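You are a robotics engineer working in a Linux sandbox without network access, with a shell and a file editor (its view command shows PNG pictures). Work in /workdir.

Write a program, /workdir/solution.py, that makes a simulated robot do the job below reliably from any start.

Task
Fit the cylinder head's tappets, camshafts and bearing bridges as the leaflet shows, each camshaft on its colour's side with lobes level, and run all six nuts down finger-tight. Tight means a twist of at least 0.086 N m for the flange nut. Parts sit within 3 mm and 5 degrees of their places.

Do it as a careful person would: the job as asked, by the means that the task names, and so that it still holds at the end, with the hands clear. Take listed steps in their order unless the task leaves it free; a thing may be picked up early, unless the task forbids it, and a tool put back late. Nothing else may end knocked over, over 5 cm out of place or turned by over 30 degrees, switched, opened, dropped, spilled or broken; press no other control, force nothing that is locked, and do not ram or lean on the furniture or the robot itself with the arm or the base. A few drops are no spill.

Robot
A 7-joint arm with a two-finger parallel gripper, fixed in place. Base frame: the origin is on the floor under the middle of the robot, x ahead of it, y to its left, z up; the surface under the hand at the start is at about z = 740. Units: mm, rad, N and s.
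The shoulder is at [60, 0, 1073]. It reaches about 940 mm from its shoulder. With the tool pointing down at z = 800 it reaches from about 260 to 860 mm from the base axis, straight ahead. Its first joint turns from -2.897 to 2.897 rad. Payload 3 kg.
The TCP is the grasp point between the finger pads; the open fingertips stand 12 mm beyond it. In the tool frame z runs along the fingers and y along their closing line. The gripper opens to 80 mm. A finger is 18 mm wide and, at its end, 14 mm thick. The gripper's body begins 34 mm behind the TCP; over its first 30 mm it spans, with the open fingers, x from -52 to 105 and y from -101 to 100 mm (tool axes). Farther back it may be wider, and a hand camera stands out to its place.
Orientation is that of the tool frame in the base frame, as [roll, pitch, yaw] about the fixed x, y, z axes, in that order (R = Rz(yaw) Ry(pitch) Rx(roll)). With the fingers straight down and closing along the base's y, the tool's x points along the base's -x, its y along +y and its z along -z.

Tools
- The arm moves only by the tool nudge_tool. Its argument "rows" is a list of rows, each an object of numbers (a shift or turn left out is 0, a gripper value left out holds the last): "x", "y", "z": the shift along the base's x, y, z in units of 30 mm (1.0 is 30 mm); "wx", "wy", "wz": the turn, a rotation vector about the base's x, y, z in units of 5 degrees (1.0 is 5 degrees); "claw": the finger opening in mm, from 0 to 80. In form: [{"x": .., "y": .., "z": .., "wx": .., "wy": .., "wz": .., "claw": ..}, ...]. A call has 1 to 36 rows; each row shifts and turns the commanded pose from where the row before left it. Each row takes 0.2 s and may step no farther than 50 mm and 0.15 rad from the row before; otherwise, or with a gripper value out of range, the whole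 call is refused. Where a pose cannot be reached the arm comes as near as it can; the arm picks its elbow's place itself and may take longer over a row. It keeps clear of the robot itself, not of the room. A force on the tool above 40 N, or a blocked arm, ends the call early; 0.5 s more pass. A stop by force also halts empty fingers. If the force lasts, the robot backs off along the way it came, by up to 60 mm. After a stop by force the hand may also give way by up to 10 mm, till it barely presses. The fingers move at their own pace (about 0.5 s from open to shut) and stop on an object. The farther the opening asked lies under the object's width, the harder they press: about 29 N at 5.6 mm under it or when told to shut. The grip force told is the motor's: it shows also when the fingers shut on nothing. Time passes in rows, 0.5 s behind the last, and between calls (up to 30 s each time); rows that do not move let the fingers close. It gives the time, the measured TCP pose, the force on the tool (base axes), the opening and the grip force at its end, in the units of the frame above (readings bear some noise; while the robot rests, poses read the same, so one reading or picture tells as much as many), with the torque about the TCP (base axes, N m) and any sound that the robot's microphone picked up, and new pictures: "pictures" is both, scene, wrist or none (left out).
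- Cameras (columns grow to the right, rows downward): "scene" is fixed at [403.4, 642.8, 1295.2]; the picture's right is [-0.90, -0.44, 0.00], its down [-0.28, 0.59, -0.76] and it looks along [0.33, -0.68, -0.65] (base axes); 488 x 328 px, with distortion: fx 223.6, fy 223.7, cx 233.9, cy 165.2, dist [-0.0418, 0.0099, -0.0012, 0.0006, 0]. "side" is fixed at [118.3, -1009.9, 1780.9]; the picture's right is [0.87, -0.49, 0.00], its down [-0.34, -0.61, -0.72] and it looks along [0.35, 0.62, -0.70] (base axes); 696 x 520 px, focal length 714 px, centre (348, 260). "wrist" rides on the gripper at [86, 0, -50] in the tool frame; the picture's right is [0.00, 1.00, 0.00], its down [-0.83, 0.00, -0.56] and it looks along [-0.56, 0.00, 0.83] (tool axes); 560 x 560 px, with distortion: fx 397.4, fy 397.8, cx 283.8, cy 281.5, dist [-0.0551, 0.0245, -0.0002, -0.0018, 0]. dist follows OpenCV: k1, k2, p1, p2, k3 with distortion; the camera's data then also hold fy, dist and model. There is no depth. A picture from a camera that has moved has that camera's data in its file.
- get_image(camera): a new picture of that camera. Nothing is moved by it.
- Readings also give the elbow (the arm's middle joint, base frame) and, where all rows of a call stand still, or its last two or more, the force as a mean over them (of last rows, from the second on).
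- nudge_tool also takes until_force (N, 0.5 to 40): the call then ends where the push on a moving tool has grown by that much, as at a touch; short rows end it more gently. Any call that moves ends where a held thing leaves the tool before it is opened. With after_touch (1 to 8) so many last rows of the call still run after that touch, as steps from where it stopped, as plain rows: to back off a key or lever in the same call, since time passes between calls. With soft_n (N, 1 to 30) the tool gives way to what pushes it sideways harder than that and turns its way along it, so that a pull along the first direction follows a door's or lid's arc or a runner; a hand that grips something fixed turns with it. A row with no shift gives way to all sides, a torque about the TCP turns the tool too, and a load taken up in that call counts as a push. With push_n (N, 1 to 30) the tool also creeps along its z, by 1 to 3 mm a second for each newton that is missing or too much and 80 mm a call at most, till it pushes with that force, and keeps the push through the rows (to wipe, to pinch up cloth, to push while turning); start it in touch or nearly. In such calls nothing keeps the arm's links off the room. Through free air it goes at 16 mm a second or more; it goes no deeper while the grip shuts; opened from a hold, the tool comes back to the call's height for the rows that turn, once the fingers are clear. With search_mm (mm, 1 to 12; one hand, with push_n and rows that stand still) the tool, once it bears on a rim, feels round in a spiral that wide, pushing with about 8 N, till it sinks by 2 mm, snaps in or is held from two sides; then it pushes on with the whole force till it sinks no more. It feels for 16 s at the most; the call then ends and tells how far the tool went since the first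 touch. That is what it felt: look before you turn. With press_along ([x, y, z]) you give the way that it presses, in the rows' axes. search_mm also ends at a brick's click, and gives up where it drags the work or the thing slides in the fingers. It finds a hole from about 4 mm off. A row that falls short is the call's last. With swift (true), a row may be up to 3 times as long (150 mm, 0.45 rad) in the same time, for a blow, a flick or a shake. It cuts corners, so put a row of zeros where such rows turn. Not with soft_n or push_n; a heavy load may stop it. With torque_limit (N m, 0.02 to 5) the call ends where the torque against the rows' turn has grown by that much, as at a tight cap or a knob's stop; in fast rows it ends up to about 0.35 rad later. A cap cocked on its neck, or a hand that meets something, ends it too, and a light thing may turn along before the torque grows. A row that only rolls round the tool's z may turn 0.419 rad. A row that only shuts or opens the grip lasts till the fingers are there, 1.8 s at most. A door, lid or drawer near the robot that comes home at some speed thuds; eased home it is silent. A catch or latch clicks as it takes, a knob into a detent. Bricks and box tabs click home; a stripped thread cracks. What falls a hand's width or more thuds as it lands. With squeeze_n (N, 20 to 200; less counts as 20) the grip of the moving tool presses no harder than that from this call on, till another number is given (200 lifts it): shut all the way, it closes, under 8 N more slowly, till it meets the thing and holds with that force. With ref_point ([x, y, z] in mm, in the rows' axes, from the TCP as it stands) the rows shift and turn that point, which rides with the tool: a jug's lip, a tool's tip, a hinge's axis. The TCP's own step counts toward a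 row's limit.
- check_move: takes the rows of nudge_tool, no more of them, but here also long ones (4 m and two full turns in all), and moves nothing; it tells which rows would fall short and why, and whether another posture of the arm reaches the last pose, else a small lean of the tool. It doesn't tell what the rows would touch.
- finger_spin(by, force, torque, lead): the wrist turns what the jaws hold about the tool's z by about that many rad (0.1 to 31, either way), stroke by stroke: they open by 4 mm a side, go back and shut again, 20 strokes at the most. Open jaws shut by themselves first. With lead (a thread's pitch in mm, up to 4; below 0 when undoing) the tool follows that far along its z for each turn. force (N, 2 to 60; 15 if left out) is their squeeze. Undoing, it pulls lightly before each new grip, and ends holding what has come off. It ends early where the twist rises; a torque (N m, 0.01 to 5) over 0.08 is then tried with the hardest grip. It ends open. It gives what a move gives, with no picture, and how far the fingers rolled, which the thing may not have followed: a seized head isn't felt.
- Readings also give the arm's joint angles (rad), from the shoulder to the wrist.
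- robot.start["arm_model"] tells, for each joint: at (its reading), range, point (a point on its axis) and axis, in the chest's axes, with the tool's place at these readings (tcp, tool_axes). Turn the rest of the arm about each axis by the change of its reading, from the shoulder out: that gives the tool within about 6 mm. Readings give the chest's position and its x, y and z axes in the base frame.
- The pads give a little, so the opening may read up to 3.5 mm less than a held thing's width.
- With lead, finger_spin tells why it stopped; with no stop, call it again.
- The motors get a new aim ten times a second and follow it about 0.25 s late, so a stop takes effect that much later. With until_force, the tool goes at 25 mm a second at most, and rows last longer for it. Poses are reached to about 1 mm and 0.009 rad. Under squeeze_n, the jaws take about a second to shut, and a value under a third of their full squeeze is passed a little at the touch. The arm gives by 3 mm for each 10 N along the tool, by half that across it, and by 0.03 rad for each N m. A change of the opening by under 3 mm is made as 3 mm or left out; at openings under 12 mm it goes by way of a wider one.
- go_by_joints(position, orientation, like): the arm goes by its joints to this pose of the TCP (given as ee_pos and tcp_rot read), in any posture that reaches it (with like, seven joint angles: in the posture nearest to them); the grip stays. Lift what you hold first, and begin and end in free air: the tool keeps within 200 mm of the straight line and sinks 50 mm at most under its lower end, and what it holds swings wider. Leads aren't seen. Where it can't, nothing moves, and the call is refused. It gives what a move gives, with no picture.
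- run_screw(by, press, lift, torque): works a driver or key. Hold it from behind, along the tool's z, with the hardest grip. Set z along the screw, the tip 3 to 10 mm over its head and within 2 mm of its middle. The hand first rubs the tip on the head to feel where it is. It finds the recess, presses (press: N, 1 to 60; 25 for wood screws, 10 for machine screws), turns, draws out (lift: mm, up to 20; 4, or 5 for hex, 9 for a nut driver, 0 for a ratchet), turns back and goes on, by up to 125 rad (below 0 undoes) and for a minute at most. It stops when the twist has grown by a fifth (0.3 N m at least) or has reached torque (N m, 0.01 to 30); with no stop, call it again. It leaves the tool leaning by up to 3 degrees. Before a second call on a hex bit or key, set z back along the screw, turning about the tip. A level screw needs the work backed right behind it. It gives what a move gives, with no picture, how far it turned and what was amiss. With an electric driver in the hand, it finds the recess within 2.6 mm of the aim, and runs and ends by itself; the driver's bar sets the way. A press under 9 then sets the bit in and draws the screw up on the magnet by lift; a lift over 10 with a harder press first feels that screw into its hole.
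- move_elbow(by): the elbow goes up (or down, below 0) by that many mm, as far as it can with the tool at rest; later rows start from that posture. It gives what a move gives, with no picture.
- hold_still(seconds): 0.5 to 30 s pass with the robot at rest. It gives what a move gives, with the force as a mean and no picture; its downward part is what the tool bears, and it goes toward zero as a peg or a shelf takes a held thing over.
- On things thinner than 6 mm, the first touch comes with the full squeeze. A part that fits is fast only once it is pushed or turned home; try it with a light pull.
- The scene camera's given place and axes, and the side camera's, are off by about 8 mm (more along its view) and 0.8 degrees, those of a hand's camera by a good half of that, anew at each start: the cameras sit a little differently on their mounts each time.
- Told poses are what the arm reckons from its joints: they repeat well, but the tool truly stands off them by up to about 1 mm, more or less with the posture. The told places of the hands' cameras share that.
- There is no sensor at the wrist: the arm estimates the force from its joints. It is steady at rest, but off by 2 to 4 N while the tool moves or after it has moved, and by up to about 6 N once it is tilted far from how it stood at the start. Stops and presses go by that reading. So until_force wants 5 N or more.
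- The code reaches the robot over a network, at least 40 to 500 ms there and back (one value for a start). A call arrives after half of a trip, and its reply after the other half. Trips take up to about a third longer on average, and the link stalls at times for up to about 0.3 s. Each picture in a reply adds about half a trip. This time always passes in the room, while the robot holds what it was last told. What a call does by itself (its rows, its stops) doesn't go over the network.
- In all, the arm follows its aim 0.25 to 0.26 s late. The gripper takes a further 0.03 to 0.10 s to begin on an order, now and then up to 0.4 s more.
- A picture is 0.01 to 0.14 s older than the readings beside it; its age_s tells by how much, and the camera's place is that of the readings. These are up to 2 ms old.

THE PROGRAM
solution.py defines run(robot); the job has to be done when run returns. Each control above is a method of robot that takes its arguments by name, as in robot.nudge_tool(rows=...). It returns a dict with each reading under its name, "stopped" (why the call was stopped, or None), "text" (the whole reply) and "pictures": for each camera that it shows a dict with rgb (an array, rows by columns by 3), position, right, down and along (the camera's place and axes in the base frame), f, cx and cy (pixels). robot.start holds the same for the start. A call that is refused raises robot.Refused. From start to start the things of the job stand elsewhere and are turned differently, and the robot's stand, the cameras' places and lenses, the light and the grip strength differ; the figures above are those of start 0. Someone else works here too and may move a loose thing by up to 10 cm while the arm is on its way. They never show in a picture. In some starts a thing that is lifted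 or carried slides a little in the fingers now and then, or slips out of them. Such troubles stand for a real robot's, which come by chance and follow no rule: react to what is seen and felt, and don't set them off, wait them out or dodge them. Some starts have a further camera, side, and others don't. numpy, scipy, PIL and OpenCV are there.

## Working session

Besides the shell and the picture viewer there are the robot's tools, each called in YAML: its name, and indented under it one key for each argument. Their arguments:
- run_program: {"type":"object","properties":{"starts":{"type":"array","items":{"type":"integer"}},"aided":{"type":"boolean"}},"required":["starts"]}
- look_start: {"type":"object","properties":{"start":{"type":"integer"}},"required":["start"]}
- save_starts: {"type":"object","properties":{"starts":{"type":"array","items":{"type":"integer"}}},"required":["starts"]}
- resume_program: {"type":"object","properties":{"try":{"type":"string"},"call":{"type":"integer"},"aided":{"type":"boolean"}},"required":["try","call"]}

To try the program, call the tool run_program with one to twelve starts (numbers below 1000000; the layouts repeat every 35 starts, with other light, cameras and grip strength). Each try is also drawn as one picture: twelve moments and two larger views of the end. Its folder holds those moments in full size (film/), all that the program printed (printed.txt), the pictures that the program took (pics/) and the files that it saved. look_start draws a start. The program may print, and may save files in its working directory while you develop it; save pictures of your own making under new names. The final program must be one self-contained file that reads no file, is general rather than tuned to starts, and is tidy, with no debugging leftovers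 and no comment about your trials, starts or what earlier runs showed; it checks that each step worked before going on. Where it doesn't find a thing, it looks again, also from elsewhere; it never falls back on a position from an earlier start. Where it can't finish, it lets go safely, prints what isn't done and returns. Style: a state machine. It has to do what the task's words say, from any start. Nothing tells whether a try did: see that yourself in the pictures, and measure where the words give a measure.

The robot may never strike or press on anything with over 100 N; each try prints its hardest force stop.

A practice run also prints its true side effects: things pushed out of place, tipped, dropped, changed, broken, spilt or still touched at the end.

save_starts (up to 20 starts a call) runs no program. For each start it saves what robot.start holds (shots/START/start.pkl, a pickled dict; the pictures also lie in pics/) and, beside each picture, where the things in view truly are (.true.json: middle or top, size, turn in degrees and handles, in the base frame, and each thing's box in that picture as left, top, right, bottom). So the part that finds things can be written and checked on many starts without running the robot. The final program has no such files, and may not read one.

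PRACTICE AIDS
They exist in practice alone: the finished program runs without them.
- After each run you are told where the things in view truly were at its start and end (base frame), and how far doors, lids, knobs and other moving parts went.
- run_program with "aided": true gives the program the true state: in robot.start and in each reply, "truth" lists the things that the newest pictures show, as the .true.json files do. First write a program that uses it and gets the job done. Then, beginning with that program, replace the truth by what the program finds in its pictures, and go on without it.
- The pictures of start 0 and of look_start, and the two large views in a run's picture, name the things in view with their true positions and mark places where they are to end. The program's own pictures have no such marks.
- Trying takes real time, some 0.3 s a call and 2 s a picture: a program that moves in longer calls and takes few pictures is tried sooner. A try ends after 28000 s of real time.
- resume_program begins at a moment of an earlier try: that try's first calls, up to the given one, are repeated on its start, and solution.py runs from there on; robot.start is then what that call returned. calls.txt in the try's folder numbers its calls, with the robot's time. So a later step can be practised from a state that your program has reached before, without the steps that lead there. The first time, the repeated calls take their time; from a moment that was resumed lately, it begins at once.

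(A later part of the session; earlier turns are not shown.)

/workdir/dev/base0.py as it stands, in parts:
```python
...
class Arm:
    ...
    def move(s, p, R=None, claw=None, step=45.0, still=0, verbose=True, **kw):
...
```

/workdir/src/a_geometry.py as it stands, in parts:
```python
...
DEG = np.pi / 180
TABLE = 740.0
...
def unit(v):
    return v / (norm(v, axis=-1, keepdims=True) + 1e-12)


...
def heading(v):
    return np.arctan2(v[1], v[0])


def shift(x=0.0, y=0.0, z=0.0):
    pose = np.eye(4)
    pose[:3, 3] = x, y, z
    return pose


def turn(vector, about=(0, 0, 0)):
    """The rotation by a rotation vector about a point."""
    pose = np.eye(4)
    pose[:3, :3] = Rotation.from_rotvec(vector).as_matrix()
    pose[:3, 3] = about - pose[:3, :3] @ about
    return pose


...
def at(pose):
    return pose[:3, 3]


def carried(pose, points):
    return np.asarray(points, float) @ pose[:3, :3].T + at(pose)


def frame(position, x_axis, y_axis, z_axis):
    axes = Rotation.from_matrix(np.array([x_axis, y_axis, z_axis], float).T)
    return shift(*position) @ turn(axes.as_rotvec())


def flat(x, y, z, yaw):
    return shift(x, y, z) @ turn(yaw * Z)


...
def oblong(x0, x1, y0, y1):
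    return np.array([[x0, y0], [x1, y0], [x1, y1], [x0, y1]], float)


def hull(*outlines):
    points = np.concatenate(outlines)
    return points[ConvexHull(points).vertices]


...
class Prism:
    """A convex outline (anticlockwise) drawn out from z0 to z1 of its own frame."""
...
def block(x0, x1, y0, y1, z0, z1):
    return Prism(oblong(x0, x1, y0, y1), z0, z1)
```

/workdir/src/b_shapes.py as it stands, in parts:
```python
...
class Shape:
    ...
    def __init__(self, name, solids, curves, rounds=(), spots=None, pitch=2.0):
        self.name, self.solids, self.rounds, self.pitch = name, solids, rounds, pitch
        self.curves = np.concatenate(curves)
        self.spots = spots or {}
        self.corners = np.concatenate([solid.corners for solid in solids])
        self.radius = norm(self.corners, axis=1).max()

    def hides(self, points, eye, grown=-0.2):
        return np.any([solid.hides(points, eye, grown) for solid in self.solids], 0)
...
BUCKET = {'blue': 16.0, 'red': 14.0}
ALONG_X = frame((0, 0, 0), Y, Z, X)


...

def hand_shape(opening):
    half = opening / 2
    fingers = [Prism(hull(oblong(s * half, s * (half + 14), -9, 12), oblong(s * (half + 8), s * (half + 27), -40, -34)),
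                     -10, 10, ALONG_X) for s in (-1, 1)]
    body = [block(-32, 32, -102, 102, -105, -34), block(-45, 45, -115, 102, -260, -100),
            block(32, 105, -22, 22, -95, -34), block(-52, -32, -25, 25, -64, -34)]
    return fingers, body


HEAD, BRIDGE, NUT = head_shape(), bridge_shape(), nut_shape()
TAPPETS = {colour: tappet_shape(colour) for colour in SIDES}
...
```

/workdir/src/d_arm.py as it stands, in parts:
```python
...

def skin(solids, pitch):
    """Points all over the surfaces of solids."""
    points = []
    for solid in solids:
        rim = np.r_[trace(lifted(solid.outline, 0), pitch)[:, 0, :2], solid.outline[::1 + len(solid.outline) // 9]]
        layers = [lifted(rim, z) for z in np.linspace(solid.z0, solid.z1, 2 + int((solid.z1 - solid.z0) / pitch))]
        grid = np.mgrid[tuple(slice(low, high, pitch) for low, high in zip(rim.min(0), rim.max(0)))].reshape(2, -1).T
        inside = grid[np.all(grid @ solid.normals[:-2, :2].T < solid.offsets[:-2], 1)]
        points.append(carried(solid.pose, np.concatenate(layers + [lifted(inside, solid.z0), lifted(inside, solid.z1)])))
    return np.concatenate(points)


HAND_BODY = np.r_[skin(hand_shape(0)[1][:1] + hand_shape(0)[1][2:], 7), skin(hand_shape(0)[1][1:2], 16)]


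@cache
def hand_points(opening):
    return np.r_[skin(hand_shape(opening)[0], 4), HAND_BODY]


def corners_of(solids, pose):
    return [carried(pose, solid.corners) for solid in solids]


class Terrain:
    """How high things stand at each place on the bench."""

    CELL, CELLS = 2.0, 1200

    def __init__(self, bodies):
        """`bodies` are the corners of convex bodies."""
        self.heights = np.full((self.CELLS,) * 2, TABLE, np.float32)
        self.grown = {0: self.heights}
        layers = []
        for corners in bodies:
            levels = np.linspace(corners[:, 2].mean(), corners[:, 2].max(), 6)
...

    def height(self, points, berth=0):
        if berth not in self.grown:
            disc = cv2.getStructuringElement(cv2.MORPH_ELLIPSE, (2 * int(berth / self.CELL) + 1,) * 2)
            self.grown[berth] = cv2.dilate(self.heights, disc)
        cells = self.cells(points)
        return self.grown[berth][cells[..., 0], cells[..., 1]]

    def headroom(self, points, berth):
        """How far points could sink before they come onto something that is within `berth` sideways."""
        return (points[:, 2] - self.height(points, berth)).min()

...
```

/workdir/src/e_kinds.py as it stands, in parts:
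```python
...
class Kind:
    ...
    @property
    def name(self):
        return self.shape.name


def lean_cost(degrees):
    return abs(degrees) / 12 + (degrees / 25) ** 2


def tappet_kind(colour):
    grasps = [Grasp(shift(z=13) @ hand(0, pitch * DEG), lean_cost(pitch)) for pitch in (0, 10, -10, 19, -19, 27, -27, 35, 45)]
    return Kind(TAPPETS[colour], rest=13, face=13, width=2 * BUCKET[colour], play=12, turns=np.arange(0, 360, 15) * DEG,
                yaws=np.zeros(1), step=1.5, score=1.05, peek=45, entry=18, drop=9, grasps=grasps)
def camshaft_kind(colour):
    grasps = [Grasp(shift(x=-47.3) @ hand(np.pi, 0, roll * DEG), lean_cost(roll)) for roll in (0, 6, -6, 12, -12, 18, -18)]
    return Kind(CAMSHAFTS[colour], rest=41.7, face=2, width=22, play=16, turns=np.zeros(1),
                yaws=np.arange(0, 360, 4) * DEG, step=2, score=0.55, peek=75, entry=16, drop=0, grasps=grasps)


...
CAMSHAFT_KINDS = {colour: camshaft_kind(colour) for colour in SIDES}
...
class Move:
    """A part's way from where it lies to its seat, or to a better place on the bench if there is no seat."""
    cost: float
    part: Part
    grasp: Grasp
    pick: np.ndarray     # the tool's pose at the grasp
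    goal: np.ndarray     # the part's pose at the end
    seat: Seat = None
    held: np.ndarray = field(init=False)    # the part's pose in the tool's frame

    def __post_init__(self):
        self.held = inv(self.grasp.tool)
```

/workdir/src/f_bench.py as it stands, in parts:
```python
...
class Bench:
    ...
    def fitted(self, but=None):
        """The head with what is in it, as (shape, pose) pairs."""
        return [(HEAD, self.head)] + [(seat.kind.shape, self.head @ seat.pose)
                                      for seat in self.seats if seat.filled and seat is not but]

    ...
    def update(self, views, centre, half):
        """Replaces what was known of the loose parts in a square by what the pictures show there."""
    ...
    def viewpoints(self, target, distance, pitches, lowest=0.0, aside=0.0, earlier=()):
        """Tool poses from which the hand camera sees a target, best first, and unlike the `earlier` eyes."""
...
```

```bash
cd /workdir; cat src/f_bench.py; cat dev/core.py dev/t_plan.py dev/collect.py
```

```text
# ---------------------------------------------------------------- what is known of the bench, and planning on it

class Bench:
    """The head, the parts and the other things as they were last seen."""

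    def __init__(self, arm, head):
        self.arm, self.head = arm, head
        self.seats = leaflet_seats()
        self.loose, self.others = [], []

    @property
    def level(self):
        return at(self.head)[2] - 100

    def wanted(self, kind):
        return sum(seat.kind is kind and not seat.filled for seat in self.seats)

    def fitted(self, but=None):
        """The head with what is in it, as (shape, pose) pairs."""
        return [(HEAD, self.head)] + [(seat.kind.shape, self.head @ seat.pose)
                                      for seat in self.seats if seat.filled and seat is not but]

    def terrain(self, but=None):
        placed = self.fitted() + [(part.kind.shape, part.pose) for part in self.loose if part is not but]
        return Terrain(self.others + [body for shape, pose in placed for body in corners_of(shape.solids, pose)])

    def update(self, views, centre, half):
        """Replaces what was known of the loose parts in a square by what the pictures show there."""
        blinds = [carried(self.head, HEAD_BULK)]
        found, gone = [], []
        fixed = Terrain([body for body in self.others if body[:, 2].max() > self.level + 60] + blinds)
        for kind in (kind for kind in KINDS if self.wanted(kind)):
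            plan = Plan(views, (*centre[:2], self.level + kind.rest + kind.face), half, kind.step, blinds)
            gone += [part for part in self.loose if part.kind is kind and plan.covers(at(part.pose), kind.shape.radius / 2)]
            for score, pose in plan.seek(kind.shape, shift(z=self.level + kind.rest), kind.yaws, self.wanted(kind) + 4):
                if score > kind.score and fixed.height(at(pose)) < self.level + 5:
                    freedom = [3, 3, 0, 0, 0, 0.05 * (len(kind.yaws) > 1)]
                    found.append(Part(kind, fit(kind.shape, pose, views, freedom, [4, 3, 2, 2], self.fitted())[0], score))
        self.loose = [part for part in self.loose if part not in gone]
        for part in sorted(found, key=lambda part: -part.score - part.kind.shape.radius / 60):
            if not any(overlap(part, other) for other in self.loose):
                self.loose.append(part)

    def effort(self, tool, terrain, opening):
        """What speaks against a tool pose: the arm's strain and the nearness of things. Infinite if it won't do."""
        cost = self.arm.strain(tool)
        if cost == np.inf:
            return cost
        points = carried(tool, hand_points(opening))
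        for berth, fine in ((12, 0), (6, 0.6), (4, 1.5), (2, 2.5)):
            if terrain.headroom(points, berth) > 0.5:
                return cost + fine
        return np.inf

    def best_turn(self, kind, pose, grasp, terrain, opening, near):
        """The best of a part's like poses to hold it at with a grasp: (cost, pose)."""
        options = []
        for angle in kind.turns:
            turned = pose @ turn(angle * Z)
            tool = turned @ grasp.tool
            swing = abs(self.arm.twist(tool) - self.arm.twist(near))
            options.append((self.effort(tool, terrain, opening) + 0.2 * swing, angle, turned))
        cost, _, turned = min(options, key=lambda option: option[:2])
        return cost, turned

    def picks(self, part, grasps):
        """The ways to take a part as (cost, grasp, tool pose), best first."""
        terrain, kind, picks = self.terrain(but=part), part.kind, []
        for grasp in grasps:
            cost, turned = self.best_turn(kind, part.pose, grasp, terrain, kind.width + kind.play, self.arm.aim)
            if cost < np.inf:
                picks.append((cost + grasp.cost + 2 * part.misses, grasp, turned @ grasp.tool))
        return sorted(picks, key=lambda pick: pick[0])

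    def moves_to_seats(self, part, seats):
        terrain, kind, moves = self.terrain(but=part), part.kind, []
        for cost, grasp, pick in self.picks(part, [grasp for grasp in kind.grasps if grasp.use == 'fit']):
            for order, seat in enumerate(seat for seat in seats if seat.kind is kind):
                raised = shift(z=kind.drop) @ self.head @ seat.pose
                effort, goal = self.best_turn(kind, raised, grasp, terrain, kind.width + 7, pick)
                if effort < np.inf:
                    moves.append(Move(cost + effort + 0.1 * order, part, grasp, pick, shift(z=-kind.drop) @ goal, seat))
            if moves and min(move.cost for move in moves) < cost + 1:
                break
        return moves

    def clearings(self, near):
        """Places on the bench, nearest first."""
        spots = carried(self.head, [(x, y, -100) for x in range(-420, 421, 35) for y in range(-160, 101, 35)])
        return spots[np.argsort(norm(spots - near, axis=1))]

    def easy_at(self, kind, pose, terrain):
        """Whether a part could lie at a pose, and be taken from there upright."""
        room = terrain.height(carried(pose, skin(kind.shape.solids, 8)), 12).max() < TABLE + 1
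        return room and self.best_turn(kind, pose, kind.grasps[0], terrain, kind.width + kind.play, self.arm.aim)[0] < 1.6

    def set_aside(self, part, grasp, pick):
        """The part's pose at the nearest clear place where it can be put down with this grasp, or None."""
        terrain, kind = self.terrain(but=part), part.kind
        for spot in self.clearings(at(part.pose)):
            pose = flat(*spot[:2], self.level + kind.rest, heading(part.pose[:, 0]))
            if self.easy_at(kind, pose, terrain):
                effort, goal = self.best_turn(kind, pose, grasp, terrain, kind.width + 7, pick)
                if effort < 2:
                    return goal
        return None

    def dragged(self, part, grasp, pick):
        """The part's pose after it is drawn along the bench till it can be taken by its middle, or None."""
        terrain, kind = self.terrain(but=part), part.kind
        outwards = unit((at(pick) - at(part.pose)) * [1, 1, 0])
        body = carried(part.pose, skin(kind.shape.solids, 8))
        for slant in (0, 25, -25, 50, -50, 80, -80):
            way = carried(turn(slant * DEG * Z), outwards)
            for length in range(10, 130, 10):
                step = shift(*way * length)
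                if (terrain.height(body + way * length, 2).max() > TABLE + 1
                        or self.effort(step @ pick, terrain, kind.width + 7) == np.inf):
                    break
                if self.best_turn(kind, step @ part.pose, kind.grasps[0], terrain, kind.width + kind.play, pick)[0] < 1.6:
                    return step @ pick @ inv(grasp.tool)
        return None

    def moves_aside(self, part):
        for cost, grasp, pick in sorted(self.picks(part, part.kind.grasps), key=lambda pick: pick[1].use == 'drag'):
            goal = (self.dragged if grasp.use == 'drag' else self.set_aside)(part, grasp, pick)
            if goal is not None:
                return [Move(cost + 5, part, grasp, pick, goal)]
        return []

    def best_move(self, parts, seats):
        """The easiest move that brings one of the parts to a seat, or else nearer to that; None if there is none."""
        moves = [move for part in parts for move in self.moves_to_seats(part, seats)]
        if not moves or min(move.cost for move in moves) > 8:
            moves += [move for part in parts for move in self.moves_aside(part)]
        return min(moves, key=lambda move: move.cost, default=None)

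    def viewpoints(self, target, distance, pitches, lowest=0.0, aside=0.0, earlier=()):
        """Tool poses from which the hand camera sees a target, best first, and unlike the `earlier` eyes."""
        terrain, options = self.terrain(), []
        for yaw in np.arange(0, 360, 15) * DEG:
            for order, pitch in enumerate(pitches):
                camera = hand(yaw, pitch * DEG) @ MOUNT
                eye = target + aside * camera[:3, 0] - distance * unit(camera[:3, 2] - 0.07 * camera[:3, 1])
                tool = shift(*(eye - at(camera))) @ hand(yaw, pitch * DEG)
                points = carried(tool, hand_points(80))
                if terrain.headroom(points, 14) > 15 and points[:, 2].min() > lowest:
                    cost = (self.arm.strain(tool) + 0.4 * order + 0.3 * abs(self.arm.twist(tool) - self.arm.twist(self.arm.aim))
                            + 3 * (not terrain.in_sight(target, eye))
                            + sum(max(0, 3 - 5 * norm(eye - other) / distance) for other in earlier))
                    options.append((cost, len(options), tool))
        return [tool for cost, _, tool in sorted(options) if cost < np.inf]


def overlap(part, other):
    """Whether two parts would take the same place."""
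    def within(a, b):
        below = carried(inv(b.pose), (at(a.pose) - 100 * Z)[None])
        return b.kind.shape.hides(below, carried(inv(b.pose), at(a.pose) + 200 * Z), 5)[0]

    return within(part, other) or within(other, part)


import glob as _g, os as _o
_d=_o.path.dirname(_o.path.abspath(__file__))+'/../src/'
for _f in sorted(_g.glob(_d+'[a-y]_*.py')): exec(compile(open(_f).read(),_f,'exec'))
import pickle, time, json, sys
np.set_printoptions(precision=2,suppress=True,linewidth=200)
def overlay(view,items,s=1.0,gamma=1.0,rot=True):
    im=cv2.resize(np.ascontiguousarray(view.rgb[...,::-1]),None,fx=s,fy=s,interpolation=cv2.INTER_CUBIC)
    if gamma!=1: im=(255*(im/255.)**gamma).astype(np.uint8)
    for it in items:
        shape,pose=it[:2]; covers=it[2] if len(it)>2 else ()
        e=traced_in(pose,shape.edges(carried(inv(pose),at(view.camera))))[:,0]; e=e[view.shows(e,covers)]
        for p in view.project(e)[0]: cv2.circle(im,tuple(int(v) for v in np.round(((p+.5)*s-.5)*16)),12,(0,255,0),-1,cv2.LINE_AA,4)
    return cv2.rotate(im,cv2.ROTATE_180) if rot else im
def label(im,t): 
    im=np.ascontiguousarray(im); cv2.putText(im,str(t),(3,15),0,0.5,(0,255,255),1); return im
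def mont(ims,nc,out='pics/a.png',scale=1.0):
    ims=[cv2.resize(i,None,fx=scale,fy=scale,interpolation=cv2.INTER_CUBIC if scale>1 else cv2.INTER_AREA) for i in ims]
    while len(ims)%nc: ims.append(np.zeros_like(ims[0]))
    cv2.imwrite(out,np.vstack([np.hstack(ims[r*nc:(r+1)*nc]) for r in range(len(ims)//nc)]))
def xyyaw(p): return np.r_[at(p),heading(p[:,0])/DEG]
def crop(view,items,P,half,size=300,gamma=0.7,draw=True):
    c=view.project(np.array(P,float))[0]; S=size/2/half; M=np.array([[-S,0,size/2+S*c[0]],[0,-S,size/2+S*c[1]]])
    im=cv2.warpAffine(np.ascontiguousarray(view.rgb[...,::-1]),M,(size,size),flags=cv2.INTER_CUBIC); im=(255*(im/255.)**gamma).astype(np.uint8)
    for it in items if draw else []:
        shape,pose=it[:2]; covers=it[2] if len(it)>2 else ()
        e=traced_in(pose,shape.edges(carried(inv(pose),at(view.camera))))[:,0]; e=e[view.shows(e,covers)]
        for p in view.project(e)[0]: cv2.circle(im,tuple(int(v) for v in np.round((M[:,:2]@p+M[:,2])*16)),14,(0,255,0),-1,cv2.LINE_AA,4)
    return im
from core import *
H,TR=pickle.load(open('dev/lay.pkl','rb'))
class R: pass
def build(s):
    r=R(); r.start=pickle.load(open(f'shots/{s}/start.pkl','rb')); arm=Arm(r)
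    yaw=heading(H[s][:,0]); loc=carried(turn(-yaw*Z),at(H[s])); loc[:2]=np.round(loc[:2]/25)*25; loc[2]=840; head=flat(*carried(turn(yaw*Z),loc),yaw)
    b=Bench(arm,head)
    for t in TR[s]:
        n=t['name']; k=TAPPET_KINDS['blue' if 'wide' in n else 'red'] if 'tappet' in n else CAMSHAFT_KINDS[n.split()[0]] if 'cam' in n else BRIDGE_KIND if 'bridge' in n else NUT_KIND
        p=flat(*t['centre'][:2],740+k.rest,t['yaw']*DEG)@shift(12 if 'cam' in n else 0); b.loose.append(Part(k,p))
        if 'cam' in n: b.others+=corners_of(RACK,p)
    return b
if __name__=='__main__':
  for s in map(int,sys.argv[1:]):
    b=build(s); out=[]; t=time.time()
    for it in range(40):
        op=[x for x in b.seats if not x.filled]
        if not op: break
        seats=[x for x in op if x.step==op[0].step]; parts=[p for p in b.loose if any(p.kind is x.kind for x in seats)]
        m=b.best_move(parts,seats) if parts else None
        if m is None:
            if parts: out.append(f'STUCK {parts[0].kind.name} {[carried(inv(b.head),at(p.pose))[:2].round() for p in parts]}')
            for x in seats: x.filled=True
            b.loose=[p for p in b.loose if p not in parts]; continue
        a=np.array(attitude(m.pick))/DEG
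        if m.cost>4 or not m.seat: out.append(f"{m.part.kind.name}{carried(inv(b.head),at(m.part.pose))[:2].round()} c{m.cost:.1f} p{a[1]:.0f} r{a[2]:.0f} y{at(m.grasp.tool)[1]:.0f} "+('' if m.seat else 'ASIDE '+m.grasp.use))
        if m.seat: m.seat.filled=True; b.loose.remove(m.part)
        else: m.part.pose=m.goal
        b.arm.aim=m.goal@m.grasp.tool
    print(s,round(time.time()-t),'; '.join(out),flush=True)
import pickle
def run(robot):
    np.set_printoptions(precision=2, suppress=True, linewidth=200)
    arm = Arm(robot); log = []
    best = []
    for name, pic in robot.start['pictures'].items():
        best += Plan([View(pic, 80 if name == 'wrist' else None)], (200, 0, DECK), 750, 4).seek(HEAD, shift(z=DECK), np.arange(0, 360, 6) * DEG, 1)
    head = max(best, key=lambda b: b[0])[1]
    terrain = Terrain([(HEAD, head)]); pts = hand_points(80)
    def eye_pose(target, dist, yaw, pitch):
        T = hand(yaw, pitch); cam = T @ MOUNT
        d = unit(cam[:3, 2] - 0.06 * cam[:3, 1])
        return shift(*(target - dist * d - at(cam))) @ T
    def shoot(T, tag):
        way = arm.route(T, terrain, pts)
        if way is None: print(tag, 'no route'); return
        ok = arm.reaches(way)
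        r = arm.follow(way) if ok else None
        print(tag, at(T), np.array(attitude(T)) / DEG, 'reach', ok, r, len(way), 'q', arm.reply['joint angles'], 'twist', round(arm.twist(T), 2), 'stretch', round(arm.stretch(T)), 't', arm.reply['time'], arm.reply['stopped'])
        pic = robot.get_image(camera='wrist')['pictures']['wrist']
        log.append(dict(tag=tag, pic=pic, w=arm.opening))
    az = heading(at(head) - arm.shoulder)
    for psi, pitch in ((180, 30), (135, 10), (90, 34), (0, 12), (-60, 30)):
        for p in (pitch, pitch - 10, pitch - 20, pitch + 10):
            T = eye_pose(at(head), 315, az + psi * DEG, p * DEG)
            if arm.strain(T) < 1.5: shoot(T, 'cal'); break
    for u, v in ((300, 80), (260, -130), (100, 270), (-120, 270), (-260, 110), (-320, -100)):
        target = carried(head, [u, v, -90]); az = heading(target - arm.shoulder); c = []
        for psi in range(-90, 191, 20):
            for pitch in (10, 18, 26, 34):
                T = eye_pose(target, 430, az + psi * DEG, pitch * DEG)
                if carried(T, pts)[:, 2].min() > 1045:
                    c.append((arm.strain(T) + abs(pitch - 32) / 12 + abs(arm.twist(T) - arm.twist(arm.aim)) * 0.5, psi, pitch, T))
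        if c and min(c)[0] < 100: shoot(min(c)[3], 'survey')
    pickle.dump(dict(head=head, log=log), open('log.pkl', 'wb'))
```

View /workdir/start0/pics/000_side.png

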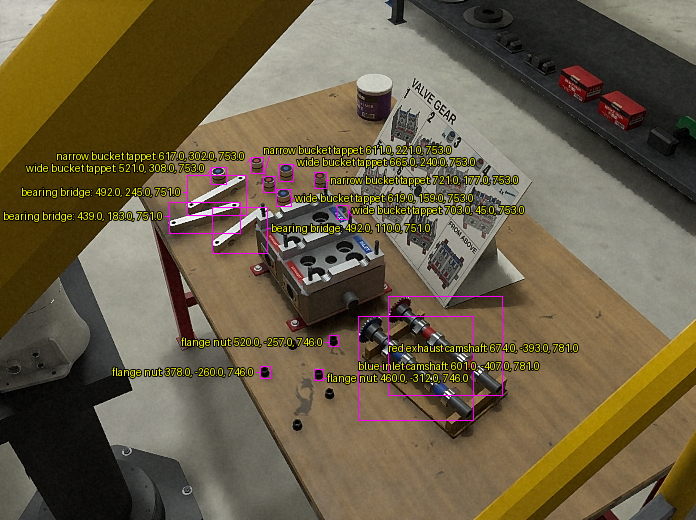

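```bash
cd /workdir; ls runs runs/*/ | head -80; ls pics; cat runs/007*/calls.txt | cut -c1-200 | head -70
```

```text
runs:
003_start13
004_start13
005_start13
006_start13
007_start13
008_start0
008_start10
008_start19
008_start31

runs/003_start13/:
pics

runs/004_start13/:
calls.txt
film
film.png
log.pkl
pics
printed.txt
solution.py

runs/005_start13/:
calls.txt
film
film.png
log.pkl
pics
printed.txt
solution.py

runs/006_start13/:
calls.txt
film
film.png
log.pkl
pics
printed.txt
solution.py

runs/007_start13/:
calls.txt
film
film.png
log.pkl
pics
printed.txt
solution.py

runs/008_start0/:
calls.txt
film
film.png
log.pkl
pics
printed.txt
solution.py

runs/008_start10/:
calls.txt
film
film.png
log.pkl
pics
printed.txt
solution.py

runs/008_start19/:
calls.txt
film
film.png
log.pkl
pics
printed.txt
solution.py

runs/008_start31/:
calls.txt
film
a.png
m_scene.png
m_side.png
m_wrist.png
1 3.0 s nudge_tool
2 4.3 s nudge_tool
3 4.4 s get_image
4 5.9 s nudge_tool
5 6.1 s get_image
6 7.2 s nudge_tool
7 7.3 s get_image
8 9.3 s nudge_tool
9 9.4 s get_image
10 11.3 s nudge_tool
11 12.8 s nudge_tool
12 12.9 s get_image
13 15.0 s nudge_tool
14 15.2 s get_image
15 16.1 s nudge_tool
16 17.1 s nudge_tool
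17 17.3 s get_image
18 18.4 s nudge_tool
19 21.2 s nudge_tool
20 23.2 s nudge_tool
21 23.3 s get_image
22 24.8 s nudge_tool
23 25.0 s get_image
24 26.6 s nudge_tool
25 26.8 s get_image
26 28.7 s nudge_tool
27 28.8 s get_image
28 31.1 s nudge_tool
29 32.6 s nudge_tool
30 32.7 s get_image
31 35.2 s nudge_tool
32 35.4 s get_image
33 36.5 s nudge_tool
34 37.5 s nudge_tool
35 37.6 s get_image
36 38.7 s nudge_tool
37 41.0 s nudge_tool
38 42.2 s nudge_tool
39 42.4 s get_image
40 43.9 s nudge_tool
41 44.0 s get_image
42 45.7 s nudge_tool
43 45.8 s get_image
44 47.9 s nudge_tool
45 48.0 s get_image
46 50.1 s nudge_tool
47 51.6 s nudge_tool
48 51.7 s get_image
49 53.4 s nudge_tool
50 53.5 s get_image
51 54.6 s nudge_tool
52 55.7 s nudge_tool
53 55.8 s get_image
54 56.8 s nudge_tool
55 59.2 s nudge_tool
56 60.6 s nudge_tool
57 60.7 s get_image
58 62.3 s nudge_tool
59 62.4 s get_image
60 64.0 s nudge_tool
61 64.2 s get_image
62 66.1 s nudge_tool
63 66.2 s get_image
64 69.0 s nudge_tool
65 71.2 s nudge_tool
66 71.3 s get_image
67 73.6 s nudge_tool
68 73.8 s get_image
69 74.9 s nudge_tool
70 75.9 s nudge_tool
```

```bash
cd /workdir; df -h /workdir | tail -1; cat dev/t_cal.py dev/t_det.py; cat runs/007*/solution.py | head -120; cut -c1-330 runs/007*/printed.txt | tail -32
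```

```text
/dev/vda        252G  1.9G   80G   3% /
from core import *
import glob
def load(run):
    d=pickle.load(open(run+'/log.pkl','rb')); V=[View(e['pic'],e['w']) for e in d['log']]; cal=[v for v,e in zip(V,d['log']) if e['tag']=='cal']
    t=time.time()
    r=Plan(cal,at(d['head']),200,2).seek(HEAD,shift(z=DECK),heading(d['head'][:,0])+np.arange(-8,9,2)*DEG,1)
    head,C=calibrate(r[0][1],[],cal,[10,8,8,6,5,4,3,3])
    for v in V: v.camera=v.told@C
    sv=[V[i] for i in (5,6,9,10)]
    pl=Plan(sv,carried(head,[-280,0,-74]),330,1.5,[carried(head,block(-110,110,-88,88,-100,26).corners)])
    marks=[(sh,p) for sh in TAPPETS.values() for sc,p in pl.seek(sh,shift(z=at(head)[2]-87),[0],4)]
    head,C=calibrate(head,marks,cal+sv,[6,5,4,3,3,2,2,2,1.5])
    for v in V: v.camera=v.told@C
    q=fit(HEAD,head,cal,np.zeros(6),[2])[1]
    print(run,round(r[0][0],2),xyyaw(head),at(C),turn_of(C)*1000,round(q,2),round(time.time()-t,1))
    return head,C,V,cal
if __name__=='__main__':
    ims=[]
    for run in sorted(glob.glob('runs/008_*')):
        head,C,V,cal=load(run)
        print([ (at(fit(HEAD,head,[v],[1,1,0,0,0,0],[2,2])[0])-at(head))[:2] for v in cal])
        ims+=[overlay(V[2],[(HEAD,head)])]+[overlay(v,[]) for v in V[5:]][:6]
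    mont(ims,7,scale=0.5)
from t_cal import *
H,TR=pickle.load(open('dev/lay.pkl','rb'))
ims=[]
for run in sorted(glob.glob('runs/008_*')):
    head,C,V,cal=load(run); s=int(run.split('start')[1])%35; sv=[V[i] for i in (5,6,9,10)]; t=time.time()
    pts,fp,solid=carve(cal+sv,head); h=(solid*np.arange(1,14)).max(2)*fp; ims.append(cv2.applyColorMap((h.T[::-1]*19).astype(np.uint8),cv2.COLORMAP_JET)); print('carve',time.time()-t)
    blind=[carried(head,block(-110,110,-88,88,-100,26).corners)]; z0=at(head)[2]-100
    for shapes,zc,zp,step,yaws,n,us in ((list(TAPPETS.values()),13,26,1.5,[0],6,(-280,)),([BRIDGE],11,22,2,np.arange(0,180,3)*DEG,5,(-280,)),([NUT],6,10,1.2,np.arange(0,60,20)*DEG,9,(280,)),(list(CAMSHAFTS.values()),41.7,44,2,np.arange(0,360,4)*DEG,2,(280,))):
        t=time.time(); pl=Plan(sv,carried(head,[us[0],0,zp-100]),330,step,blind)
        for sh in shapes:
            out=[]
            for sc,p in pl.seek(sh,shift(z=z0+zc),np.array(yaws),n):
                p2,q=fit(sh,p,sv,[3,3,0,0,0,0 if 'tappet' in sh.name else 0.1],[4,3,2,2],[(HEAD,head)])
                c=carried(p2,[-12,0,0]) if 'cam' in sh.name else at(p2)
                d=min(norm((c-t['centre'])[:2]) for t in TR[s] if t['name'].split()[-1] in sh.name)
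                out.append(f'{sc:.2f}/{q:.2f}/{d:.1f}')
            print('  ',sh.name,' '.join(out),round(time.time()-t,1))
mont(ims,2,scale=3)
import numpy as np, pickle, time
from scipy.spatial.transform import Rotation as Rot

def down(yaw, lean=0.0):
    """tool pointing down; camera looks along direction yaw (rad); lean>0 turns the camera towards straight down"""
    return Rot.from_euler('z', yaw).as_matrix() @ Rot.from_euler('y', lean).as_matrix() @ np.diag([-1.0, 1.0, -1.0])

class Arm:
    def __init__(s, robot):
        s.r = robot; s.last = robot.start; s.log = []
        s.p = np.array(robot.start['ee_pos'], float); s.R = Rot.from_euler('xyz', robot.start['tcp_rot']).as_matrix()
    def meas(s):
        return np.array(s.last['ee_pos'], float), Rot.from_euler('xyz', s.last['tcp_rot']).as_matrix()
    def move(s, p, R=None, claw=None, step=45.0, still=0, verbose=True, **kw):
        p = np.array(p, float); R = s.R if R is None else R
        d = p - s.p; w = Rot.from_matrix(R @ s.R.T).as_rotvec()
        n = int(max(1, np.ceil(np.linalg.norm(d) / step), np.ceil(np.linalg.norm(w) / 0.14)))
        row = dict(zip(('x', 'y', 'z', 'wx', 'wy', 'wz'), [float(v) for v in np.r_[d / n / 30, np.degrees(w) / n / 5]]))
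        if claw is not None: row['claw'] = float(claw)
        rows = [row] * n + [{'x': 0.0}] * still
        pics = kw.pop('pictures', None)
        while rows:
            k2 = dict(kw)
            if pics and len(rows) <= 36: k2['pictures'] = pics
            s.last = s.r.nudge_tool(rows=rows[:36], **k2); rows = rows[36:]
            if s.last['stopped']: break
        s.p, s.R = p, R
        pm, Rm = s.meas()
        if s.last['stopped']: s.p, s.R = pm, Rm
        if verbose:
            print('to', p.round(1), 'err', (pm - p).round(2), np.degrees(Rot.from_matrix(Rm @ R.T).as_rotvec()).round(2), 'F', s.last['force'], 'w', s.last['gripper_width'], s.last['gripper_force'], 't', s.last['time'], 'stop', s.last['stopped'], 'q', s.last['joint angles'])
        return s.last
    def shot(s, tag=''):
        r = s.r.get_image(camera='wrist')
        s.log.append(dict(tag=tag, pic=r['pictures']['wrist'], p=s.meas()[0], R=s.meas()[1], w=s.last['gripper_width']))
        return r
    def save(s, name='log.pkl'):
        pickle.dump(s.log, open(name, 'wb'))

def short(r): return {k: r[k] for k in r if k not in ('text', 'pictures', 'chest position', 'chest axes', 'elbow', 'joint angles')}
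def run(robot):
    np.set_printoptions(precision=2, suppress=True, linewidth=220)
    a = Arm(robot)
    H = np.array([574.7, -100.15])
    def hd(u, v, z): return np.array([H[0] + v, H[1] - u, z])
    def grip(c, **kw):
        a.last = robot.nudge_tool(rows=[{'claw': c}], **kw); print('grip', c, a.last['gripper_width'], a.last['gripper_force'])
    def nut(xy, yaw, u, v, tag, off, torque):
        R = down(np.radians(yaw))
        a.move([*xy, 960], R, claw=30); a.move([*xy, 800]); a.shot(tag + 'pre'); a.move([*xy, 754.5], step=15); a.shot(tag + 'at')
        grip(0); a.shot(tag + 'held'); a.move([*xy, 940], step=30)
        a.move(hd(u + off[0], v + off[1], 940), down(0)); a.move(hd(u + off[0], v + off[1], 916), step=15, still=1); a.shot(tag + 'over')
        a.move(hd(u + off[0], v + off[1], 900), step=2, until_force=6); print(short(a.last)); a.shot(tag + 'on')
        for k in range(4):
            a.last = robot.finger_spin(by=31, force=20, torque=torque, lead=1.25); print(a.last['text']); a.p, a.R = a.meas(); a.shot(tag + 'spin%d' % k)
            if 'twist' in a.last['text'] and k > 0: break
        a.move(a.p + [0, 0, 50], step=20); a.shot(tag + 'out')
    nut((542.96, -353.93), 24, 0, -69, 'n1', (0, 0), 0.15)
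    nut((435.1, -289.13), 21.6, 0, 69, 'n2', (0, 1.0), 0.15)
    a.save()
to [ 644.7 -100.2  900. ] err [-0.7   0.35  7.8 ] [-0.21 -0.11  0.21] F [0.9, 0.3, 0.8] w 12.7 21.9 t 298.4 stop stopped in row 5: the force on the tool changed by as much as was asked; the commanded pose now lies on the row's line, as far along as the tool got q [-0.079, 0.346, -0.093, 2.058, 0.044, 0.737, -0.202]
{'stopped': "stopped in row 5: the force on the tool changed by as much as was asked; the commanded pose now lies on the row's line, as far along as the tool got", 'time': 298.4, 'ee_pos': [644.0, -99.8, 907.8], 'tcp_rot': [-3.138, 0.002, -3.138], 'force': [0.9, 0.3, 0.8], 'ft_torque': [0.05, -0.04, 0.0], 'gripper_width': 12.7, 
time: 365.7
ee_pos: [644.0, -99.9, 903.1]
tcp_rot: [-3.131, -0.003, 0.698]
force: [0.8, 0.5, -0.9]
mean force: [0.95, 0.46, -0.79]
ft_torque: [-0.2, 0.13, -0.2]
gripper_width: 21.6
gripper_force: 0.1
joint angles: [0.335, 0.408, -0.524, 2.044, 0.304, 0.77, 2.066]
elbow: [254.0, 24.0, 1334.8]
chest position: [-0.0, -0.1, 1073.0]
chest axes: [[1.0, 0.0, 0.0], [0.0, 1.0, 0.0], [0.0, 0.0, 1.0]]
fingers rolled: 21.293
strokes: 8
time: 436.3
ee_pos: [643.8, -100.1, 901.2]
tcp_rot: [3.138, 0.005, -2.25]
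force: [-0.2, 0.6, -1.3]
mean force: [-0.15, 0.7, -1.23]
ft_torque: [0.02, 0.01, -0.06]
gripper_width: 21.6
gripper_force: 0.0
joint angles: [-0.201, 0.358, 0.031, 2.058, -0.007, 0.728, -1.058]
elbow: [244.1, -35.0, 1340.1]
chest position: [-0.0, -0.1, 1073.0]
chest axes: [[1.0, 0.0, 0.0], [0.0, 1.0, 0.0], [0.0, 0.0, 1.0]]
fingers rolled: 16.214
strokes: 8
stopped: the twist at the wrist rose to the torque asked for
to [ 643.8 -100.1  951.2] err [-0.1  0.   0.1] [0. 0. 0.] F [1.9, 0.0, -1.0] w 21.6 0.1 t 437.8 stop None q [-0.204, 0.272, 0.033, 2.035, -0.003, 0.836, -1.059]
```

```bash
cd /workdir; python3 - <<'E'
s=open('src/b_shapes.py').read()
a=s.index('def hand_shape'); b=s.index('HEAD, BRIDGE, NUT =')
s=s[:a]+'''def hand_shape(opening):
    half = opening / 2
    fingers = [Prism(hull(oblong(s * half, s * (half + 14), -9, 12), oblong(s * (half + 8), s * (half + 27), -40, -34)),
                     -9.5, 9.5, ALONG_X) for s in (-1, 1)]
    body = [Prism(hull(oblong(-40, -34, -21, 21), oblong(-105, -75, -32, 32)), -102, 102, ALONG_Y),
            block(21, 105, -20, 20, -95, -34), block(-52, -21, -20, 20, -64, -34)]
    return fingers, body, [block(-45, 45, -115, 102, -260, -100)]


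'''+s[b:]
s=s.replace("ALONG_X = frame((0, 0, 0), Y, Z, X)\n","ALONG_X, ALONG_Y = frame((0, 0, 0), Y, Z, X), frame((0, 0, 0), Z, X, Y)\n")
open('src/b_shapes.py','w').write(s)

s=open('src/d_arm.py').read()
s=s.replace("HAND_BODY = np.r_[skin(hand_shape(0)[1][:1] + hand_shape(0)[1][2:], 7), skin(hand_shape(0)[1][1:2], 16)]\n\n\n","")
s=s.replace("    return np.r_[skin(hand_shape(opening)[0], 4), HAND_BODY]","    fingers, body, wrist = hand_shape(opening)\n    return np.r_[skin(fingers, 4), skin(body, 8), skin(wrist, 20)]")
a=s.index('    CELL, CELLS'); b=s.index('    def height(')
s=s[:a]+'''    CELL = 2.0

    def __init__(self, bodies):
        """`bodies` are the corners of convex bodies."""
        spread = np.concatenate(bodies)[:, :2]
        self.origin = spread.min(0) - 30
        self.heights = np.full(((np.ptp(spread, axis=0) + 60) / self.CELL).astype(int), TABLE, np.float32)
        self.grown = {0: self.heights}
        layers = []
        for corners in bodies:
            levels = np.linspace(corners[:, 2].mean(), corners[:, 2].max(), 6)
            layers += [(top, corners[corners[:, 2] >= bottom]) for bottom, top in zip([0, *levels[1:-1]], levels[1:])]
        for top, corners in sorted(layers, key=lambda layer: layer[0]):
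            outline = cv2.convexHull(np.ascontiguousarray(self.cells(corners)[:, ::-1]))
            cv2.fillConvexPoly(self.heights, outline, float(top))

    def cells(self, points):
        cells = np.rint((points[..., :2] - self.origin) / self.CELL).astype(np.int32)
        return np.clip(cells, 0, np.array(self.heights.shape, np.int32) - 1)

'''+s[b:]
open('src/d_arm.py','w').write(s)

s=open('src/e_kinds.py').read()
s=s.replace("shift(x=-47.3) @ hand","shift(-47.3, 0, 2) @ hand")
s=s.replace('''    def name(self):
        return self.shape.name
''','''    def name(self):
        return self.shape.name

    @property
    def to_take(self):
        return self.width + self.play

    @property
    def to_leave(self):
        return self.width + 6
''')
s=s.replace('''    goal: np.ndarray     # the part's pose at the end
''','''    place: np.ndarray    # the tool's pose at the end
''')
open('src/e_kinds.py','w').write(s)

s=open('src/f_bench.py').read()
a=s.index('    def effort('); b=s.index('    def viewpoints(')
s=s[:a]+'''    def effort(self, tool, terrain, opening):
        """What speaks against a tool pose: the arm's strain and the nearness of things. Infinite if it won't do."""
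        strain = self.arm.strain(tool)
        if strain == np.inf:
            return strain
        points = carried(tool, hand_points(opening))
        fines = ((0, np.inf), (2, 4), (4, 2), (6, 1), (10, 0.4))
        return strain + next((fine for berth, fine in fines if terrain.headroom(points, berth) < 0.5), 0)

    def holds(self, kind, pose, grasp, terrain, opening):
        """The (effort, tool pose) pairs of a grasp on a part, one for each of its like poses that will do."""
        tools = [pose @ turn(angle * Z) @ grasp.tool for angle in kind.turns]
        holds = [(self.effort(tool, terrain, opening), tool) for tool in tools]
        return [hold for hold in holds if hold[0] < np.inf]

    def easiest(self, holds, near):
        twist = self.arm.twist(near)
        return min(((effort + 0.2 * abs(self.arm.twist(tool) - twist), tool) for effort, tool in holds),
                   key=lambda hold: hold[0], default=(np.inf, None))

    def pick(self, part, grasp, terrain):
        effort, tool = self.easiest(self.holds(part.kind, part.pose, grasp, terrain, part.kind.to_take), self.arm.aim)
        return effort + grasp.cost + 2 * part.misses, tool

    def direct_move(self, parts, seats):
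        """The easiest move that brings one of the parts straight to one of the seats, or None."""
        round_head = self.terrain(near=at(self.head))

        @cache
        def placings(seat, grasp):
            raised = shift(z=seat.kind.drop) @ self.head @ seat.pose
            return self.holds(seat.kind, raised, grasp, round_head, seat.kind.to_leave)

        best, least = None, np.inf
        for part in parts:
            terrain = self.terrain(but=part, near=at(part.pose))
            for grasp in part.kind.grasps:
                if grasp.use != 'fit' or grasp.cost >= least:
                    continue
                cost, pick = self.pick(part, grasp, terrain)
                for order, seat in enumerate(seats):
                    if seat.kind is part.kind and cost < least:
                        effort, place = self.easiest(placings(seat, grasp), pick)
                        total = cost + 0.5 * effort + 0.3 * order
                        if total < least:
                            best, least = Move(total, part, grasp, pick, shift(z=-seat.kind.drop) @ place, seat), total
        return best

    def easy_at(self, kind, pose, terrain):
        """Whether a part at a pose can well be taken upright."""
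        return any(effort < 1.5 for effort, _ in self.holds(kind, pose, kind.grasps[0], terrain, kind.to_take))

    def set_aside(self, part, grasp, pick, terrain):
        """The tool's pose that puts a part down at the nearest clear and easy place, or None."""
        kind = part.kind
        spots = carried(self.head, [(x, y, kind.rest - 100) for x in range(-420, 421, 35) for y in range(-160, 101, 35)])
        for spot in spots[np.argsort(norm(spots - at(part.pose), axis=1))]:
            pose = flat(*spot, heading(part.pose[:, 0]))
            if (terrain.height(carried(pose, kind.shape.skin), 14).max() < TABLE + 1
                    and self.easy_at(kind, pose, terrain)):
                effort, place = self.easiest(self.holds(kind, pose, grasp, terrain, kind.to_leave), pick)
                if effort < 2:
                    return place
        return None

    def dragged(self, part, grasp, pick, terrain):
        """The tool's pose that draws a part along the bench till it can be taken by its middle, or None."""
        kind = part.kind
        outwards = unit((at(pick) - at(part.pose)) * [1, 1, 0])
        body = carried(part.pose, kind.shape.skin)
        for slant in (0, 25, -25, 50, -50, 80, -80):
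            way = carried(turn(slant * DEG * Z), outwards)
            for length in range(10, 130, 10):
                step = shift(*way * length)
                if (terrain.height(body + way * length, 2).max() > TABLE + 1
                        or self.effort(step @ pick, terrain, kind.to_leave) == np.inf):
                    break
                if self.easy_at(kind, step @ part.pose, terrain):
                    return step @ pick
        return None

    def move_aside(self, part):
        """The easiest move that brings a part to where it can be taken upright, or None."""
        terrain = self.terrain(but=part)
        if part.kind in CAMSHAFT_KINDS.values() or self.easy_at(part.kind, part.pose, terrain):
            return None
        picks = [(*self.pick(part, grasp, terrain), grasp) for grasp in part.kind.grasps]
        for cost, pick, grasp in sorted(picks, key=lambda pick: pick[0]):
            if cost < np.inf:
                place = (self.dragged if grasp.use == 'drag' else self.set_aside)(part, grasp, pick, terrain)
                if place is not None:
                    return Move(cost + 5, part, grasp, pick, place)
        return None

    def best_move(self, parts, seats):
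        """The easiest move that brings one of the parts to a seat, or else nearer to that; None if there is none."""
        moves = [self.direct_move(parts, seats)]
        if moves[0] is None or moves[0].cost > 7:
            moves += [self.move_aside(part) for part in parts]
        return min(filter(None, moves), key=lambda move: move.cost, default=None)

'''+s[b:]
a=s.index('    def terrain('); b=s.index('    def update(')
s=s[:a]+'''    def terrain(self, but=None, near=None):
        placed = self.fitted() + [(part.kind.shape, part.pose) for part in self.loose if part is not but]
        if near is not None:
            placed = placed[:1] + [(shape, pose) for shape, pose in placed[1:] if norm(at(pose) - near) < shape.radius + 280]
        return Terrain(self.others + [body for shape, pose in placed for body in corners_of(shape.solids, pose)])

'''+s[b:]
open('src/f_bench.py','w').write(s)

# skin moves to the geometry, shapes know theirs
s=open('src/d_arm.py').read()
a=s.index('def skin('); b=s.index('@cache')
sk=s[a:b]; s=s[:a]+s[b:]
open('src/d_arm.py','w').write(s)
s=open('src/a_geometry.py').read()
s=s.rstrip('\n')+'\n\n\n'+sk
open('src/a_geometry.py','w').write(s)
s=open('src/b_shapes.py').read()
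s=s.replace("        self.radius = norm(self.corners, axis=1).max()\n","        self.radius = norm(self.corners, axis=1).max()\n        self.skin = skin(solids, 8)\n")
open('src/b_shapes.py','w').write(s)

s=open('dev/t_plan.py').read()
s=s.replace("else: m.part.pose=m.goal\n        b.arm.aim=m.goal@m.grasp.tool","else: m.part.pose=m.place@m.held\n        b.arm.aim=m.place")
s=s.replace("if m.cost>4 or not m.seat:","if m.cost>4.5 or not m.seat or abs(a[1])>13 or abs(a[2])>7:").replace("'; '.join(out)","'; '.join(out)[:420]").replace('range(40)','range(30)')
open('dev/t_plan.py','w').write(s)
E
(python3 dev/t_plan.py $(seq 0 17) > /tmp/p1.txt 2>&1 &  python3 dev/t_plan.py $(seq 18 34) > /tmp/p2.txt 2>&1; wait); cat /tmp/p1.txt /tmp/p2.txt | cut -c1-420
```

```text
0 1 bridge[-210.  -58.] c14.2 p-22 r-0 y-72 ASIDE drag; STUCK nut [array([157., -30.])]
1 1 bridge[-161. -135.] c6.1 p24 r0 y0 
2 1 bridge[-197. -123.] c9.2 p-0 r-0 y-62 ASIDE drag
3 1 bridge[-173. -120.] c6.2 p24 r0 y0 
4 1 nut[167. -63.] c6.7 p-12 r-0 y0 ASIDE aside
5 1 STUCK red tappet [array([-137.,   90.])]; STUCK nut [array([ 127., -108.])]
6 1 blue tappet[-153.  108.] c3.2 p19 r0 y0 ; red tappet[-156.   28.] c3.9 p-19 r-0 y0 ; STUCK red camshaft [array([285., 103.])]; bridge[-165. -103.] c9.5 p-0 r-0 y-62 ASIDE drag
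7 1 red tappet[-155.   10.] c6.7 p-19 r0 y0 ; nut[172.  -2.] c8.9 p-22 r0 y0 ASIDE aside
8 1 STUCK blue tappet [array([-151.,   54.])]; bridge[-161.  -97.] c8.4 p-0 r-0 y-50 ASIDE drag; STUCK nut [array([135., -73.])]
9 1 STUCK red tappet [array([-143.,    3.])]; bridge[-202. -111.] c9.8 p-12 r0 y-50 ASIDE drag
10 1 blue tappet[-329.  222.] c11.5 p35 r-0 y0 ASIDE fit; bridge[-155.  -95.] c7.5 p-0 r0 y-30 ASIDE fit
11 1 blue tappet[-130.  125.] c4.0 p19 r-0 y0 
12 1 STUCK red camshaft [array([344., 137.])]; bridge[-146. -100.] c8.4 p-0 r-0 y-50 ASIDE drag
13 1 red tappet[-149.   18.] c9.4 p-27 r0 y0 ASIDE fit; STUCK nut [array([149., -38.])]
14 1 bridge[-184. -109.] c9.6 p-0 r-0 y-62 ASIDE drag; nut[ 159. -106.] c4.7 p-0 r0 y0 ; STUCK nut [array([110., -77.])]
15 1 STUCK blue tappet [array([-147.,   26.])]; red tappet[-411.  188.] c9.1 p-27 r0 y0 ASIDE fit; bridge[-218. -122.] c8.3 p-12 r0 y-30 ASIDE fit
16 1 blue tappet[-110.  146.] c3.8 p19 r-0 y0 ; nut[168. -62.] c4.8 p-0 r-0 y0 
17 1 bridge[-147.  -96.] c9.4 p-0 r0 y-62 ASIDE drag; STUCK nut [array([152., -38.])]
18 1 blue tappet[-152.   29.] c6.4 p-19 r0 y0 ; bridge[-220. -100.] c6.1 p24 r0 y0 
19 1 red tappet[-451.   77.] c3.9 p19 r0 y0 ; bridge[-147.  -33.] c17.2 p-22 r-0 y-72 ASIDE drag; nut[ 353. -130.] c7.1 p12 r0 y0 ASIDE aside; nut[ 220. -128.] c8.4 p24 r0 y0 ASIDE aside; nut[ 154. -136.] c9.3 p12 r0 y0 ASIDE aside
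20 1 red tappet[-375.  182.] c3.9 p-19 r-0 y0 ; nut[ 210. -197.] c6.9 p12 r0 y0 ASIDE aside
21 1 STUCK nut [array([135., -74.])]
22 1 nut[163. -46.] c8.1 p-22 r0 y0 ASIDE aside
23 1 blue tappet[-150.   45.] c7.3 p-19 r-0 y0 ; STUCK red camshaft [array([256., 129.])]; bridge[-159. -107.] c10.3 p-0 r-0 y-72 ASIDE drag; STUCK nut [array([147., -31.])]
24 2 red tappet[-456.  -28.] c3.1 p-19 r0 y0 ; red tappet[-344.  116.] c3.5 p-19 r-0 y0 ; red tappet[-258.  216.] c9.0 p-27 r0 y0 ASIDE fit; STUCK red tappet [array([-145.,   55.])]; bridge[-236.  -92.] c6.1 p-0 r0 y0 
25 1 STUCK blue tappet [array([-138.,   30.])]; red tappet[-150.  104.] c4.2 p19 r0 y0 ; bridge[-178. -113.] c7.1 p-0 r0 y-30 ASIDE fit
26 1 blue tappet[-241.  235.] c3.7 p-19 r0 y0 ; bridge[-150. -120.] c8.3 p-12 r0 y-30 ASIDE fit
27 1 STUCK bridge [array([-140.,  -33.])]
28 1 STUCK bridge [array([-145.,  -14.])]
29 1 STUCK red tappet [array([-139.,   47.])]; bridge[-223.  -91.] c6.2 p24 r-0 y0 
30 1 blue tappet[-152.   63.] c5.5 p-19 r-0 y0 ; STUCK bridge [array([-141.,  -81.])]
31 2 blue tappet[-274.  200.] c4.0 p-19 r-0 y0 ; blue tappet[-408.   46.] c9.8 p27 r-0 y0 ASIDE fit; red tappet[-350.  102.] c3.5 p-19 r-0 y0 ; red tappet[-155.   55.] c9.9 p-27 r0 y0 ASIDE fit; bridge[-143. -100.] c10.5 p-0 r0 y-72 ASIDE drag; nut[ 245. -157.] c8.5 p24 r0 y0 ASIDE aside; nut[ 328. -166.] c9.0 p24 r-0 y0 ASIDE aside
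32 1 blue tappet[-149.   12.] c8.1 p-19 r-0 y0 ; nut[185. -51.] c6.3 p-12 r0 y0 ASIDE aside
33 1 blue tappet[-149.   56.] c8.4 p-19 r-0 y0 
34 1 bridge[-224. -100.] c5.1 p12 r-0 y0 ; STUCK nut [array([149., -19.])]
```

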